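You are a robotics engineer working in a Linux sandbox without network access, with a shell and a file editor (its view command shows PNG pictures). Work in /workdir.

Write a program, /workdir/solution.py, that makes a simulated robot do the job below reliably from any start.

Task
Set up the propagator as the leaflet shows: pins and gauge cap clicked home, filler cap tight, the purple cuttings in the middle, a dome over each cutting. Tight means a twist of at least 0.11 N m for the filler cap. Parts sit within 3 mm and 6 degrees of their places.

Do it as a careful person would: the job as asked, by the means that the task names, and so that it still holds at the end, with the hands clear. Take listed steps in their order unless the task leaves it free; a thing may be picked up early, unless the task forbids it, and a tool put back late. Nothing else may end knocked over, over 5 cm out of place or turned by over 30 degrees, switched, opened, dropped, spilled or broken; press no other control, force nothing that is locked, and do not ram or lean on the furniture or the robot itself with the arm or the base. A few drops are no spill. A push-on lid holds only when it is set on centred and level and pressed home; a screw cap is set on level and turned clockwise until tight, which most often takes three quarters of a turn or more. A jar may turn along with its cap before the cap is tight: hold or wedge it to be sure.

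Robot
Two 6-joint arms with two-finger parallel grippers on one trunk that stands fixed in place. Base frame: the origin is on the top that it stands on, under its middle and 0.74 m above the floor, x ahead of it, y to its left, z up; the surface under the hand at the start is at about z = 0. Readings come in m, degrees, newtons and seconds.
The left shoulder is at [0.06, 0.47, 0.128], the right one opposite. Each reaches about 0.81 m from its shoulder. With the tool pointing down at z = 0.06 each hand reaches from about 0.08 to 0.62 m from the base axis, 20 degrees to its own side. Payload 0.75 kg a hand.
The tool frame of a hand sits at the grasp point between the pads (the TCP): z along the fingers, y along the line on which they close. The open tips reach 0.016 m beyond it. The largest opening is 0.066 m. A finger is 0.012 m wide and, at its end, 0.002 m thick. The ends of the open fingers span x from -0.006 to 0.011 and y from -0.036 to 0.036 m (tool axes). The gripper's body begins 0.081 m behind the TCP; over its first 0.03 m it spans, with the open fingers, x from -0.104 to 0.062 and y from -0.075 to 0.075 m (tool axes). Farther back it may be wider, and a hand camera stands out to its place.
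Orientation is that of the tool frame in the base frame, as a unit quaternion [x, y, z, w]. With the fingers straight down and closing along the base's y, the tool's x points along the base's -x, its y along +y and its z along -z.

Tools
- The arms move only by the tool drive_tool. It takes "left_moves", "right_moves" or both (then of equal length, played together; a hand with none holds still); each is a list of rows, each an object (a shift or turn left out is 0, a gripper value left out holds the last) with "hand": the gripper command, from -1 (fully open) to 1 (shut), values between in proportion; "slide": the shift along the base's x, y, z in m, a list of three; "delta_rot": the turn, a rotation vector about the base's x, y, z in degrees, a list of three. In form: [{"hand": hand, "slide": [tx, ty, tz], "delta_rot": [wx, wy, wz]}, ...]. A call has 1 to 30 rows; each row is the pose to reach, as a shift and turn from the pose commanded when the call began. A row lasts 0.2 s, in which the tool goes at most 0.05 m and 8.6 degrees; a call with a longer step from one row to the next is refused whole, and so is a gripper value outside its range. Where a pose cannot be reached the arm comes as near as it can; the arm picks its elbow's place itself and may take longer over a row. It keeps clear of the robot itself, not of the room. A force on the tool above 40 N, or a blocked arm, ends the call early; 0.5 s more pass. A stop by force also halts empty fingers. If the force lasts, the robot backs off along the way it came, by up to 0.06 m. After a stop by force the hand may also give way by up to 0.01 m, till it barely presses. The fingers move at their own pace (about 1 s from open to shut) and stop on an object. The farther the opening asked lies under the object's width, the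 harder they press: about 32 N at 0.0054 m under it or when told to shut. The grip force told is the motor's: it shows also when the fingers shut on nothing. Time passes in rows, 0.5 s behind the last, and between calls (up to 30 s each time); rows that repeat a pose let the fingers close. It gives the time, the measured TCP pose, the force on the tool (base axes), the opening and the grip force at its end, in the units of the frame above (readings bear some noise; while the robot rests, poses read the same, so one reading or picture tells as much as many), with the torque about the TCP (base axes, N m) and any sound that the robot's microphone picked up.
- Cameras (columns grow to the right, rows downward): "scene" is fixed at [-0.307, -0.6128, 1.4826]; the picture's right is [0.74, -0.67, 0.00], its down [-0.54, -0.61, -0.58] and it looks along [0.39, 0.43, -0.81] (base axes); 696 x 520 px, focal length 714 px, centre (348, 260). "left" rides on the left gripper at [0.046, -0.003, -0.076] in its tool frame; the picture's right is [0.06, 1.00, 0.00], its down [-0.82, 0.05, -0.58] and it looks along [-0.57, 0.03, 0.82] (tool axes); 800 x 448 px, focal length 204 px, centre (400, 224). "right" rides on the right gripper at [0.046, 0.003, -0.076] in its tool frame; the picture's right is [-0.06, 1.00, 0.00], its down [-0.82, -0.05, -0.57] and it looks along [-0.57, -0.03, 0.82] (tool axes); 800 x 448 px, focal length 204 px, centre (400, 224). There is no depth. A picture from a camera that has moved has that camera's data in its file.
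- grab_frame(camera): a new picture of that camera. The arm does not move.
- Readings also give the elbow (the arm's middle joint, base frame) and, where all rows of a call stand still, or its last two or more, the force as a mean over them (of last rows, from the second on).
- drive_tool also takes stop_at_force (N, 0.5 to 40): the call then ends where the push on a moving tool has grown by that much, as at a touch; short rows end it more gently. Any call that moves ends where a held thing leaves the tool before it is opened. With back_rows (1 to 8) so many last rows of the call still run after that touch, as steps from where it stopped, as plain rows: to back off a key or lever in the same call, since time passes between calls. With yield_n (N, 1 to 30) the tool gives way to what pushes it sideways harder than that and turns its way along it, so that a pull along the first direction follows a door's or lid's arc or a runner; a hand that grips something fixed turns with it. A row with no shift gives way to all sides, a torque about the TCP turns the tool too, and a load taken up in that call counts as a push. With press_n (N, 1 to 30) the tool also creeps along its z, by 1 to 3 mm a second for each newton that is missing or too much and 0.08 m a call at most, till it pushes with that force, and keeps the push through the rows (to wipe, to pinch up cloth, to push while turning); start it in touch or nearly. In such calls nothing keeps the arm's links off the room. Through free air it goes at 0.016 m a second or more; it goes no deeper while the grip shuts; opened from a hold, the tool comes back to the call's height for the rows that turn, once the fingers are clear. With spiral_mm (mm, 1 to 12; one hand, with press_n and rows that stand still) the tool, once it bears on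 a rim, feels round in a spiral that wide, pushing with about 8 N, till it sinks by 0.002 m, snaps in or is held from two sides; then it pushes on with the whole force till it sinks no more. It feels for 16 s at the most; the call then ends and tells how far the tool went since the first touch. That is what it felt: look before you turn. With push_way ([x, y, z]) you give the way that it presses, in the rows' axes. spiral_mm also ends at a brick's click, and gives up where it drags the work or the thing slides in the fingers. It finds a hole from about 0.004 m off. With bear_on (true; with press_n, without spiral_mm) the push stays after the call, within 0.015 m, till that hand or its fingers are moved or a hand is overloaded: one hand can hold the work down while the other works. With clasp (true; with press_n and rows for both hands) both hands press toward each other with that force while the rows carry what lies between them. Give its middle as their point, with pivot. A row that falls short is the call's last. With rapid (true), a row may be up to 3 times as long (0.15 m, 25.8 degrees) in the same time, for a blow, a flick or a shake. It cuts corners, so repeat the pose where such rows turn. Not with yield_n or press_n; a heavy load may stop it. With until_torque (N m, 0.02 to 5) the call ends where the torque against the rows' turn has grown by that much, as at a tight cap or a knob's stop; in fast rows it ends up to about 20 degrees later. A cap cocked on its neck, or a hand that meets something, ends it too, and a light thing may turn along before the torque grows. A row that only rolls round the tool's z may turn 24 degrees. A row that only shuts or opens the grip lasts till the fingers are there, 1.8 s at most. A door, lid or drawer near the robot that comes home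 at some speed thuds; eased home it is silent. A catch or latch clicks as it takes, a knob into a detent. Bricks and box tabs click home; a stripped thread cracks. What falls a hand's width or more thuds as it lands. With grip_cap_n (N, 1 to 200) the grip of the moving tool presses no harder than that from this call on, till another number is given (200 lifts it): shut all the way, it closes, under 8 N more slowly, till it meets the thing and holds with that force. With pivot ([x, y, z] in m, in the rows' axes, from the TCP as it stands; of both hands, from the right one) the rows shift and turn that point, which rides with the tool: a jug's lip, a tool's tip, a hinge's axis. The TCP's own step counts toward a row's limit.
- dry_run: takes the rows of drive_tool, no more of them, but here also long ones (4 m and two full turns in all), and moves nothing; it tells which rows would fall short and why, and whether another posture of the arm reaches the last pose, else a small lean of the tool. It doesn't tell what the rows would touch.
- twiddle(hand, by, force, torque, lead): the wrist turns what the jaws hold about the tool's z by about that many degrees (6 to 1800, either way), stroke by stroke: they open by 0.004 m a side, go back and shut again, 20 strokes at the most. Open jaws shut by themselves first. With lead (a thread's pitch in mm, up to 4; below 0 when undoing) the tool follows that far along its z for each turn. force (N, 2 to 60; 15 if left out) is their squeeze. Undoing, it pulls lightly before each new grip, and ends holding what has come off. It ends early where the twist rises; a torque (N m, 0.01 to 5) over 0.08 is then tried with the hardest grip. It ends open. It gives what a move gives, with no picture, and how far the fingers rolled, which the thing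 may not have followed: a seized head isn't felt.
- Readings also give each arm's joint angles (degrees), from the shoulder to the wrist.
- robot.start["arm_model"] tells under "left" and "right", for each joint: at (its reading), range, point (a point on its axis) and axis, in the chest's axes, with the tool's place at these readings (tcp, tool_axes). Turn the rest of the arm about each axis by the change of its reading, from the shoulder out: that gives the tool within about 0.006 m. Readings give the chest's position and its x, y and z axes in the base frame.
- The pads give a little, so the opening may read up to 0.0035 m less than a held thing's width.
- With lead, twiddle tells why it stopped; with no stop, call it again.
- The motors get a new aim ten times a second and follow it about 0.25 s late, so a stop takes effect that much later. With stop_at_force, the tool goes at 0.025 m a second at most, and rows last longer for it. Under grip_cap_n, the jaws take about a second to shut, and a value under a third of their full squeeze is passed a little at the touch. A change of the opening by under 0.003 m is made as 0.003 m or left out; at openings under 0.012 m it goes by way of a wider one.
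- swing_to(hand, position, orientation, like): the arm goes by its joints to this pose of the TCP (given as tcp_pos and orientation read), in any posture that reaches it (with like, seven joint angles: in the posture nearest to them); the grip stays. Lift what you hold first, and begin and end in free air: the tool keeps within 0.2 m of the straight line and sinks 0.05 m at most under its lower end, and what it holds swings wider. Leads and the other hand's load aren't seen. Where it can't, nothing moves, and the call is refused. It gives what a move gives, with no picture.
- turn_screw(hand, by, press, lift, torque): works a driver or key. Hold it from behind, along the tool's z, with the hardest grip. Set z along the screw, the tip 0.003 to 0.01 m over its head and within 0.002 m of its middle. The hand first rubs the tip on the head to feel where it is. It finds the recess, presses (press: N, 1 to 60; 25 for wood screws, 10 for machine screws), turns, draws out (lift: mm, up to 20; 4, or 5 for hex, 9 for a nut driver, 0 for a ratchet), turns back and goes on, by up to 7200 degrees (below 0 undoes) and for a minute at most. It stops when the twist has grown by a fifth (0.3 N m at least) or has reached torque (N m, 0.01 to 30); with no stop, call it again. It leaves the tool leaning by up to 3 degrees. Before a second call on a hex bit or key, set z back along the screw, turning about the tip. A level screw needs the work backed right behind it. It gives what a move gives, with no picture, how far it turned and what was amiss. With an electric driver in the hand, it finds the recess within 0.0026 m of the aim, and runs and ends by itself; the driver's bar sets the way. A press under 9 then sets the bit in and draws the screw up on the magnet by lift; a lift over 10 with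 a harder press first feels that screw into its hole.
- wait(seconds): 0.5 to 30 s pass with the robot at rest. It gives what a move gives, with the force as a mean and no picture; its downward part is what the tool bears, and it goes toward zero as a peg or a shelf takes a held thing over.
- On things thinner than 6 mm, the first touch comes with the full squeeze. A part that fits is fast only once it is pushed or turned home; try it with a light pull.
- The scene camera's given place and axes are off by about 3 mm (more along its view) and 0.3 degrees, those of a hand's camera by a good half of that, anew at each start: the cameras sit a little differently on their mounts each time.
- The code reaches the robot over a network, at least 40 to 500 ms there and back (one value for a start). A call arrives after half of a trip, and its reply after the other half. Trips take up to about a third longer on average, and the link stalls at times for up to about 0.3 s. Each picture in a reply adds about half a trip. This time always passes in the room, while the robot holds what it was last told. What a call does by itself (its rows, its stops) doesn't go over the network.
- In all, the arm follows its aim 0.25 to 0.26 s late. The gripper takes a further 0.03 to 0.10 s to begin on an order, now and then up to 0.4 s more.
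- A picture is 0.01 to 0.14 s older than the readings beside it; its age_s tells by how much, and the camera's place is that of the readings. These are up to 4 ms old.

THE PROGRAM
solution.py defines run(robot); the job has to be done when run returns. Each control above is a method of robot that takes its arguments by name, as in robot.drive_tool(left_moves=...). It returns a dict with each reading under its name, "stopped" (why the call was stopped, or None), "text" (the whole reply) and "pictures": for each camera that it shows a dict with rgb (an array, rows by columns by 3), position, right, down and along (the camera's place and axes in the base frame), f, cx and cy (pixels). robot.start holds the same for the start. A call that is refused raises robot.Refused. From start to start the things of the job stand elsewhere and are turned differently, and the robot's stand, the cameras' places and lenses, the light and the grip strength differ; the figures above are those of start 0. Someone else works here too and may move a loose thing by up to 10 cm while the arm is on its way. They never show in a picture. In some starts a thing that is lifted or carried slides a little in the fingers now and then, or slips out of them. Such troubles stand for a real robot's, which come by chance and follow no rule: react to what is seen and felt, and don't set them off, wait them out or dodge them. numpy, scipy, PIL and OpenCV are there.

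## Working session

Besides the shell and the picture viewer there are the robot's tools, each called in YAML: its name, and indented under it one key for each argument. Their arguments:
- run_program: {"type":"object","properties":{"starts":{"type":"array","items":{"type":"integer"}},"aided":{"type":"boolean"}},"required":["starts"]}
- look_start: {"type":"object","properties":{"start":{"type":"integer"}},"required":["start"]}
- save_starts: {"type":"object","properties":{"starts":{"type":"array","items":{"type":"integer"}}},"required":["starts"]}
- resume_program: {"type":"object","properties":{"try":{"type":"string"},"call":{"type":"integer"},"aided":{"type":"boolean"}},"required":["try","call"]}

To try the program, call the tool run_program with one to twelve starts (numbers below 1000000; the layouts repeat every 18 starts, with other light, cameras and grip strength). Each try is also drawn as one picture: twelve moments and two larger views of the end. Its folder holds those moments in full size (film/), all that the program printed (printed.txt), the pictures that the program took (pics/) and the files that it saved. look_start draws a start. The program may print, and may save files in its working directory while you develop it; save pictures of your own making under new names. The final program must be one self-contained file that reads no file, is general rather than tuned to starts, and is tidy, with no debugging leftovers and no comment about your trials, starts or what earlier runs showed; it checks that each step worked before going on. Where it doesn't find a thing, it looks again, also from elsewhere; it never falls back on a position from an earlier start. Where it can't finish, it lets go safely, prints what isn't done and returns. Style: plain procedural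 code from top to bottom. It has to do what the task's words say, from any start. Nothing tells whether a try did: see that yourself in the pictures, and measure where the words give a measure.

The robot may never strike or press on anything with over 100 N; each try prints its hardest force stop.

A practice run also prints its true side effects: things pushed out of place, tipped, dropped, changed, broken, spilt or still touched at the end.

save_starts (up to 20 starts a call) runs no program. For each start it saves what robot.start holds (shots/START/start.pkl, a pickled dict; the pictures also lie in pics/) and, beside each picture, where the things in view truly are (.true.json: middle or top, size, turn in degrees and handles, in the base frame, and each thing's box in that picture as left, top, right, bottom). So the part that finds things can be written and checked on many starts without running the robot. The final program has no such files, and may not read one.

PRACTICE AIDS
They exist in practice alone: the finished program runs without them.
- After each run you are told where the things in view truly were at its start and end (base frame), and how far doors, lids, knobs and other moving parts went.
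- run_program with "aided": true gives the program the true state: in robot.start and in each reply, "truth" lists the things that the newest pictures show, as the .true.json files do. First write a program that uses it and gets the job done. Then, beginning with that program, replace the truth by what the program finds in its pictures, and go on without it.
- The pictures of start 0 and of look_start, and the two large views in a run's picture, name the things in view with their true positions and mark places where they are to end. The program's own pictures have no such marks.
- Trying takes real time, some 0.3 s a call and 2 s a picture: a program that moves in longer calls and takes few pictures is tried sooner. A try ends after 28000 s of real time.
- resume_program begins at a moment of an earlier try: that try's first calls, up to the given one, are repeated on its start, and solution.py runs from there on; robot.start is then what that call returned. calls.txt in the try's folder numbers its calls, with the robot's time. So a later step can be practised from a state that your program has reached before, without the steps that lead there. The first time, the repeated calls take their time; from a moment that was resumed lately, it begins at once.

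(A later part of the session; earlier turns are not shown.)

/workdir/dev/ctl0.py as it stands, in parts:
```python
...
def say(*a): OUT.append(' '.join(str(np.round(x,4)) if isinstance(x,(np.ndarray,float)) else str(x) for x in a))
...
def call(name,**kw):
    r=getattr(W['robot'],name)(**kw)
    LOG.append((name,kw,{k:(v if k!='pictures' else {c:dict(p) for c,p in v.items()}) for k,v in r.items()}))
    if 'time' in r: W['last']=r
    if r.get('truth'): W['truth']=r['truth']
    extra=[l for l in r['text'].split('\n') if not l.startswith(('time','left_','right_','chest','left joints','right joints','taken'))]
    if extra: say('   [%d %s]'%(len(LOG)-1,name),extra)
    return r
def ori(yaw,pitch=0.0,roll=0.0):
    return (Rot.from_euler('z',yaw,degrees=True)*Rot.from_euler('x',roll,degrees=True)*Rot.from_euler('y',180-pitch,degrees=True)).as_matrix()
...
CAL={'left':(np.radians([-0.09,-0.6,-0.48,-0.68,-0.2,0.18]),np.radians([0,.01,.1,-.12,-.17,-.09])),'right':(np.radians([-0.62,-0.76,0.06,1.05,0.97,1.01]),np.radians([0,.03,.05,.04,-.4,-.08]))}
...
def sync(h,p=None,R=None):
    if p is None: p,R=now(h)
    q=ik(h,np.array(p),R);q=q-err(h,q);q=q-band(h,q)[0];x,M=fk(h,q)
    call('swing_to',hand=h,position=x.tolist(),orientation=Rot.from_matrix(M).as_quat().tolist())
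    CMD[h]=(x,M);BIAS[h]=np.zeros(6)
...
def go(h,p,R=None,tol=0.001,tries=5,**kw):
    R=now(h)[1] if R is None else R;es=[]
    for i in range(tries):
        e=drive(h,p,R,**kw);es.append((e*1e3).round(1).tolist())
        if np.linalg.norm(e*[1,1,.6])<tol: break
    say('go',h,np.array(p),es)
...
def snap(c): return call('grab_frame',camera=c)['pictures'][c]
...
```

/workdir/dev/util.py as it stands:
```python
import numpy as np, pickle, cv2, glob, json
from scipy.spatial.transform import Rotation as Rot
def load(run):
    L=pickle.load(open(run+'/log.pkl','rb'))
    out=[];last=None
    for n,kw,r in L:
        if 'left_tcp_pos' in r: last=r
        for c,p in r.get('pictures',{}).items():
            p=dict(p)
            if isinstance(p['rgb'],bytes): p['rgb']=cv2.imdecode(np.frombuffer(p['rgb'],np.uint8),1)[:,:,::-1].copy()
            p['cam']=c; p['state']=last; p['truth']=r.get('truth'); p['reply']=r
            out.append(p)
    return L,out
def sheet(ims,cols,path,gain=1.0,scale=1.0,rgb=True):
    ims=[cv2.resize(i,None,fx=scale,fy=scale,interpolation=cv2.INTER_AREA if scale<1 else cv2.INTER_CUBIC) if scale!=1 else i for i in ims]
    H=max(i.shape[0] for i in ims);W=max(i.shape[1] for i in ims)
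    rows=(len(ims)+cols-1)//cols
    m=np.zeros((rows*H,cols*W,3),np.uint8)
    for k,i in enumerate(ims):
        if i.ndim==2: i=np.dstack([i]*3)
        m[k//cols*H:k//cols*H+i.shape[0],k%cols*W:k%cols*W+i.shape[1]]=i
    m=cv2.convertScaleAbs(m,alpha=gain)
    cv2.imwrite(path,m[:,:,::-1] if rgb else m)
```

View /workdir/v/a.png

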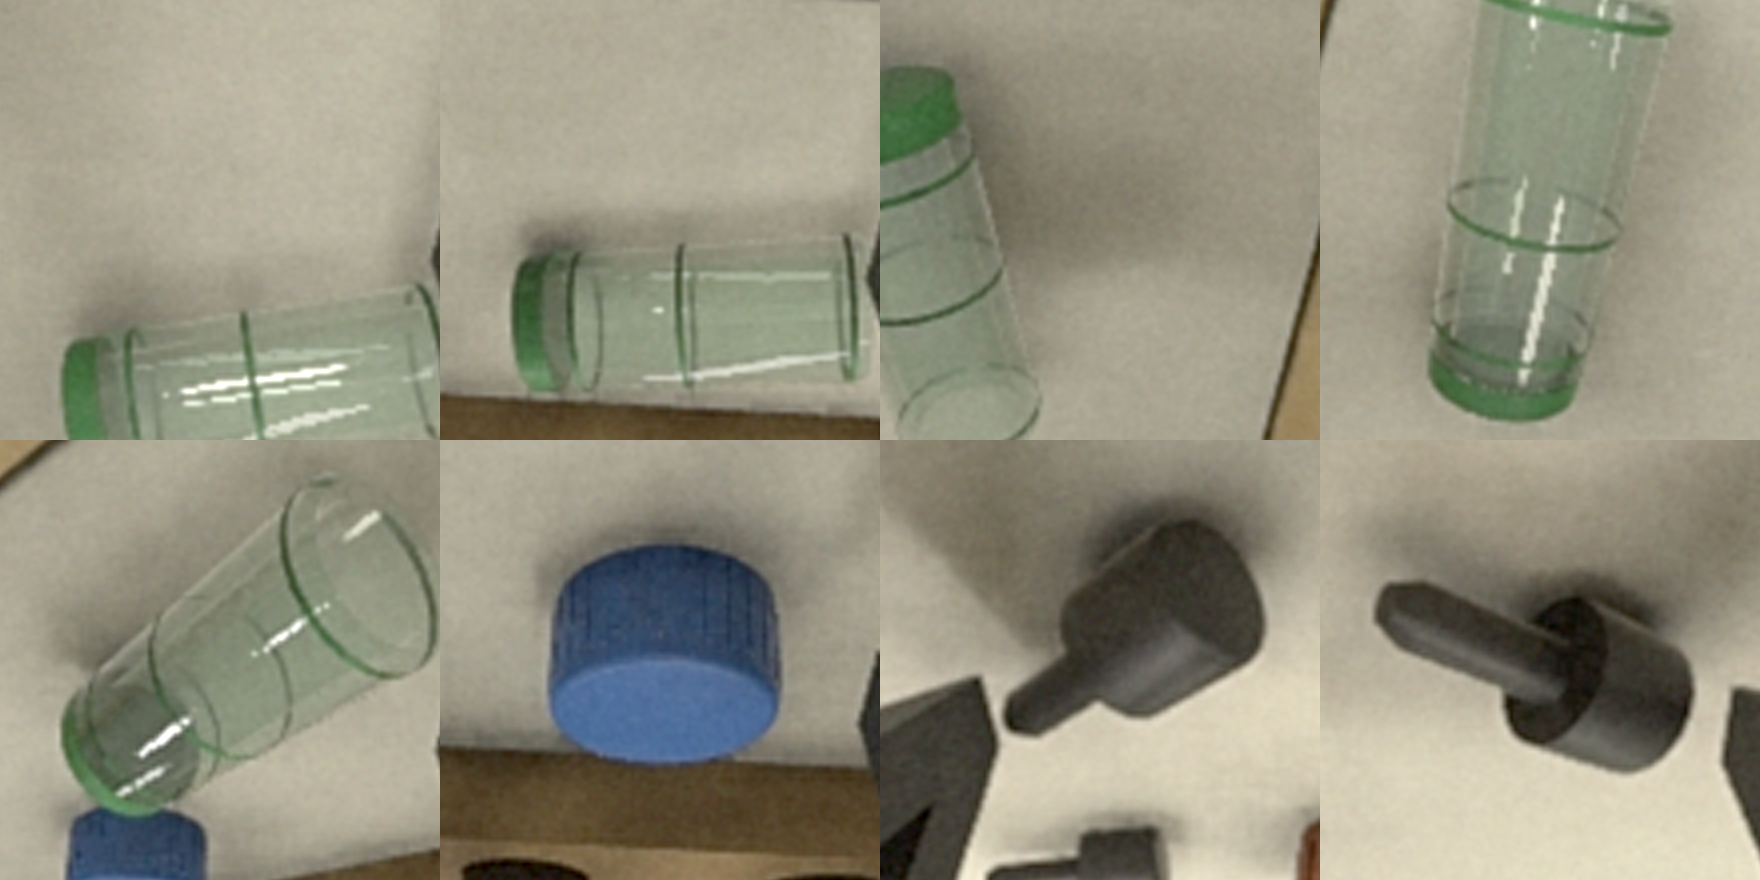

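```bash
cd /workdir; cat > dev/expB.py <<'EOF'
for h in CAL: CAL[h]=(np.zeros(6),np.zeros(6))
SURVEY={'right':[(.25,.0,.22,90,15),(.3,-.05,.2,45,20),(.27,-.05,.24,0,0),(.15,-.14,.22,0,-10),(.18,-.2,.2,120,0),(.33,-.25,.2,90,0),(.38,-.14,.2,0,0),(.46,-.2,.2,0,15),(.42,-.08,.2,70,15)],
'left':[(.27,.2,.2,0,0),(.16,.2,.22,0,-10),(.2,.17,.2,-90,0),(.32,.1,.17,-60,15),(.38,.2,.22,0,0),(.46,.22,.2,0,15),(.36,.3,.2,-100,0),(.26,.33,.17,-140,-10),(.3,.45,.22,-90,0),(.28,.52,.22,0,0),(.43,.5,.22,0,0),(.35,.5,.2,80,0)]}
def main():
    sync('left',[0.33,0.45,0.27],ori(0));sync('right')
    for h in ('right','left'):
        for x,y,z,a,b in SURVEY[h]:
            go(h,[x,y,z],ori(a,b),tries=1,step=.04);snap(h)
        if h=='right': go(h,[.3,-.47,.25],ori(0),tries=1,step=.04)
    go(h,[.15,.15,.2],ori(-90),tries=1,step=.04)
    for s in ([-.15,-.15,-.1],[-.15,-.15,.1],[-.1,-.15,-.1],[-.05,-.15,-.17],[-.1,-.1,-.17],[0,.25,-.17],[-.05,.17,-.17]):
        say(s,call('dry_run',left_moves=[dict(slide=s)])['text'])
EOF
cat dev/kin.py dev/ctl0.py dev/expB.py > solution.py
```

```text
(no output)
```

run_program:
  starts: [0,5,8,15]
  aided: true

```text
start 0: the program ran to its end; ended at 103 s after 54 calls; force stops 0; side effects: none; picture: runs/010_start0/film.png
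truly, at the start (base frame, m): propagator trough middle [0.347, 0.169, 0.03], turned -81.0 degrees; propagator deck middle [0.232, 0.192, 0.013], turned -93.0 degrees; wick pot middle [0.104, -0.061, 0.02], turned 175.0 degrees; green cutting middle [0.261, 0.43, 0.055], turned 91.0 degrees; plant dome middle [0.473, 0.252, 0.046], turned 100.0 degrees; wick pot middle [0.529, -0.087, 0.02], turned -14.0 degrees; purple cutting middle [0.093, 0.285, 0.05], turned 18.0 degrees; plant dome middle [0.473, 0.324, 0.046], turned 101.0 degrees; wick pot middle [0.389, -0.066, 0.02], turned 69.0 degrees; purple cutting middle [0.327, 0.431, 0.055], turned -109.0 degrees; plant dome middle [0.468, 0.164, 0.046], turned 0.0 degrees; wick pot middle [0.502, -0.012, 0.02], turned 94.0 degrees; green cutting middle [0.491, 0.393, 0.05], turned -45.0 degrees; plant dome middle [0.457, 0.074, 0.046], turned -59.0 degrees; gauge tube middle [0.483, -0.184, 0.036], turned 71.0 degrees; gauge float middle [0.403, -0.132, 0.048], turned 90.0 degrees
truly, at the end (base frame, m): propagator trough middle [0.347, 0.169, 0.03], turned -81.0 degrees; propagator deck middle [0.232, 0.192, 0.013], turned -93.0 degrees; wick pot middle [0.104, -0.061, 0.02], turned 175.0 degrees; green cutting middle [0.261, 0.43, 0.055], turned 91.0 degrees; plant dome middle [0.473, 0.252, 0.046], turned 100.0 degrees; wick pot middle [0.529, -0.087, 0.02], turned -14.0 degrees; purple cutting middle [0.093, 0.285, 0.05], turned 18.0 degrees; plant dome middle [0.473, 0.324, 0.046], turned 101.0 degrees; wick pot middle [0.389, -0.066, 0.02], turned 69.0 degrees; purple cutting middle [0.327, 0.431, 0.055], turned -109.0 degrees; plant dome middle [0.468, 0.164, 0.046], turned 0.0 degrees; wick pot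 middle [0.502, -0.012, 0.02], turned 94.0 degrees; green cutting middle [0.491, 0.393, 0.05], turned -45.0 degrees; plant dome middle [0.457, 0.074, 0.046], turned -59.0 degrees; gauge tube middle [0.483, -0.184, 0.036], turned 71.0 degrees; gauge float middle [0.403, -0.132, 0.048], turned 90.0 degrees

start 5: the program ran to its end; ended at 92 s after 54 calls; force stops 0; side effects: none; picture: runs/010_start5/film.png
truly, at the start (base frame, m): propagator trough middle [0.349, 0.14, 0.03], turned -93.0 degrees; propagator deck middle [0.232, 0.157, 0.013], turned 89.0 degrees; wick pot middle [0.336, -0.094, 0.02], turned -57.0 degrees; green cutting middle [0.31, 0.378, 0.055], turned 90.0 degrees; plant dome middle [0.482, 0.231, 0.046], turned 97.0 degrees; wick pot middle [0.481, -0.079, 0.02], turned -87.0 degrees; purple cutting middle [0.244, 0.378, 0.055], turned 170.0 degrees; plant dome middle [0.506, 0.464, 0.046], turned -35.0 degrees; wick pot middle [0.391, -0.261, 0.02], turned 160.0 degrees; purple cutting middle [0.376, 0.378, 0.055], turned -110.0 degrees; plant dome middle [0.471, 0.09, 0.046], turned -53.0 degrees; wick pot middle [0.474, -0.225, 0.02], turned -76.0 degrees; green cutting middle [0.442, 0.378, 0.055], turned -30.0 degrees; plant dome middle [0.464, 0.003, 0.046], turned 88.0 degrees; gauge tube middle [0.068, -0.049, 0.036], turned -168.0 degrees; gauge float middle [0.34, -0.184, 0.048], turned 88.0 degrees
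truly, at the end (base frame, m): propagator trough middle [0.349, 0.14, 0.03], turned -93.0 degrees; propagator deck middle [0.232, 0.157, 0.013], turned 89.0 degrees; wick pot middle [0.336, -0.094, 0.02], turned -57.0 degrees; green cutting middle [0.31, 0.378, 0.055], turned 90.0 degrees; plant dome middle [0.482, 0.231, 0.046], turned 97.0 degrees; wick pot middle [0.481, -0.079, 0.02], turned -87.0 degrees; purple cutting middle [0.244, 0.378, 0.055], turned 170.0 degrees; plant dome middle [0.506, 0.464, 0.046], turned -35.0 degrees; wick pot middle [0.391, -0.261, 0.02], turned 160.0 degrees; purple cutting middle [0.376, 0.378, 0.055], turned -110.0 degrees; plant dome middle [0.471, 0.09, 0.046], turned -53.0 degrees; wick pot middle [0.474, -0.225, 0.02], turned -76.0 degrees; green cutting middle [0.442, 0.378, 0.055], turned -30.0 degrees; plant dome middle [0.464, 0.003, 0.046], turned 88.0 degrees; gauge tube middle [0.068, -0.049, 0.036], turned -168.0 degrees; gauge float middle [0.34, -0.184, 0.048], turned 88.0 degrees

start 8: the program ran to its end; ended at 92 s after 54 calls; force stops 0; side effects: none; picture: runs/010_start8/film.png
truly, at the start (base frame, m): propagator trough middle [0.29, 0.099, 0.03], turned -85.0 degrees; propagator deck middle [0.188, 0.138, 0.013], turned -90.0 degrees; wick pot middle [0.082, 0.069, 0.02], turned 39.0 degrees; green cutting middle [0.254, 0.36, 0.055], turned 90.0 degrees; plant dome middle [0.473, 0.396, 0.046], turned 85.0 degrees; wick pot middle [0.063, -0.203, 0.02], turned 32.0 degrees; purple cutting middle [0.026, 0.318, 0.05], turned 174.0 degrees; plant dome middle [0.402, 0.262, 0.046], turned -27.0 degrees; wick pot middle [0.135, -0.105, 0.02], turned -23.0 degrees; purple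 cutting middle [0.262, 0.444, 0.015], turned 95.0 degrees; plant dome middle [0.426, 0.154, 0.046], turned -55.0 degrees; wick pot middle [0.43, -0.044, 0.02], turned -176.0 degrees; green cutting middle [0.386, 0.361, 0.055], turned -30.0 degrees; plant dome middle [0.433, 0.067, 0.046], turned 14.0 degrees; gauge tube middle [0.486, -0.12, 0.036], turned -8.0 degrees; gauge float middle [0.341, -0.179, 0.048], turned 102.0 degrees
truly, at the end (base frame, m): propagator trough middle [0.29, 0.099, 0.03], turned -85.0 degrees; propagator deck middle [0.188, 0.138, 0.013], turned -90.0 degrees; wick pot middle [0.082, 0.069, 0.02], turned 39.0 degrees; green cutting middle [0.254, 0.36, 0.055], turned 90.0 degrees; plant dome middle [0.473, 0.396, 0.046], turned 85.0 degrees; wick pot middle [0.063, -0.203, 0.02], turned 32.0 degrees; purple cutting middle [0.026, 0.318, 0.05], turned 174.0 degrees; plant dome middle [0.402, 0.262, 0.046], turned -27.0 degrees; wick pot middle [0.135, -0.105, 0.02], turned -23.0 degrees; purple cutting middle [0.262, 0.444, 0.015], turned 95.0 degrees; plant dome middle [0.426, 0.154, 0.046], turned -55.0 degrees; wick pot middle [0.43, -0.044, 0.02], turned -176.0 degrees; green cutting middle [0.386, 0.361, 0.055], turned -30.0 degrees; plant dome middle [0.433, 0.067, 0.046], turned 14.0 degrees; gauge tube middle [0.486, -0.12, 0.036], turned -8.0 degrees; gauge float middle [0.341, -0.179, 0.048], turned 102.0 degrees

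start 15: the program ran to its end; ended at 105 s after 54 calls; force stops 0; side effects: none; picture: runs/010_start15/film.png
truly, at the start (base frame, m): propagator trough middle [0.316, 0.303, 0.03], turned -90.0 degrees; propagator deck middle [0.23, 0.302, 0.013], turned -90.0 degrees; wick pot middle [0.449, 0.225, 0.02], turned 113.0 degrees; green cutting middle [0.313, 0.527, 0.055], turned 88.0 degrees; plant dome middle [0.468, 0.404, 0.046], turned 84.0 degrees; wick pot middle [0.543, -0.104, 0.02], turned -62.0 degrees; purple cutting middle [0.205, 0.607, 0.05], turned -86.0 degrees; plant dome middle [0.432, 0.313, 0.046], turned -62.0 degrees; wick pot middle [0.127, -0.031, 0.02], turned 144.0 degrees; purple cutting middle [0.429, 0.563, 0.05], turned 25.0 degrees; plant dome middle [0.185, 0.055, 0.046], turned 133.0 degrees; wick pot middle [0.47, 0.095, 0.02], turned -9.0 degrees; green cutting middle [0.458, 0.462, 0.05], turned 96.0 degrees; plant dome middle [0.582, 0.051, 0.046], turned 152.0 degrees; gauge tube middle [0.343, -0.081, 0.036], turned -59.0 degrees; gauge float middle [0.414, -0.029, 0.048], turned 90.0 degrees
truly, at the end (base frame, m): propagator trough middle [0.316, 0.303, 0.03], turned -90.0 degrees; propagator deck middle [0.23, 0.302, 0.013], turned -90.0 degrees; wick pot middle [0.449, 0.225, 0.02], turned 113.0 degrees; green cutting middle [0.313, 0.527, 0.055], turned 88.0 degrees; plant dome middle [0.468, 0.404, 0.046], turned 84.0 degrees; wick pot middle [0.543, -0.104, 0.02], turned -62.0 degrees; purple cutting middle [0.205, 0.607, 0.05], turned -86.0 degrees; plant dome middle [0.432, 0.313, 0.046], turned -62.0 degrees; wick pot middle [0.127, -0.031, 0.02], turned 144.0 degrees; purple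 cutting middle [0.429, 0.563, 0.05], turned 25.0 degrees; plant dome middle [0.185, 0.055, 0.046], turned 133.0 degrees; wick pot middle [0.47, 0.095, 0.02], turned -9.0 degrees; green cutting middle [0.458, 0.462, 0.05], turned 96.0 degrees; plant dome middle [0.582, 0.051, 0.046], turned 152.0 degrees; gauge tube middle [0.343, -0.081, 0.036], turned -59.0 degrees; gauge float middle [0.414, -0.029, 0.048], turned 90.0 degrees
```

```bash
cd /workdir; tail -14 runs/010_start0/out.txt | grep -v '^   \[' | cut -c1-330; cd dev; python -c "
from util import *
L,P=load('../runs/010_start15')
sheet([p['rgb'] for p in P[3:]],4,'../v/a.png',gain=1.35,scale=.6)
"
```

```text
[-0.15, -0.15, -0.1] left hand would fall short: row 1 (row 1: the arm would meet the robot's body; short by 0.068 m and 0.0 degrees; no clear posture reaches the last pose from here)
[-0.15, -0.15, 0.1] every row is in reach
[-0.1, -0.15, -0.1] left hand would fall short: row 1 (row 1: the arm would meet the robot's body; short by 0.032 m and 0.0 degrees; no clear posture reaches the last pose from here)
[-0.05, -0.15, -0.17] left hand would fall short: row 1 (row 1: the arm would meet the robot's body; short by 0.005 m and 0.0 degrees; no clear posture reaches the last pose from here; it does with the tool turned by [0.0, 15.0, 0.0] degrees about the base axes)
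[-0.1, -0.1, -0.17] left hand would fall short: row 1 (row 1: the arm would meet the robot's body; short by 0.023 m and 0.0 degrees; no clear posture reaches the last pose from here)
[0, 0.25, -0.17] left hand would fall short: row 1 (row 1: the arm would meet the robot's body; short by 0.05 m and 0.0 degrees; no clear posture reaches the last pose from here)
[-0.05, 0.17, -0.17] every row is in reach
```

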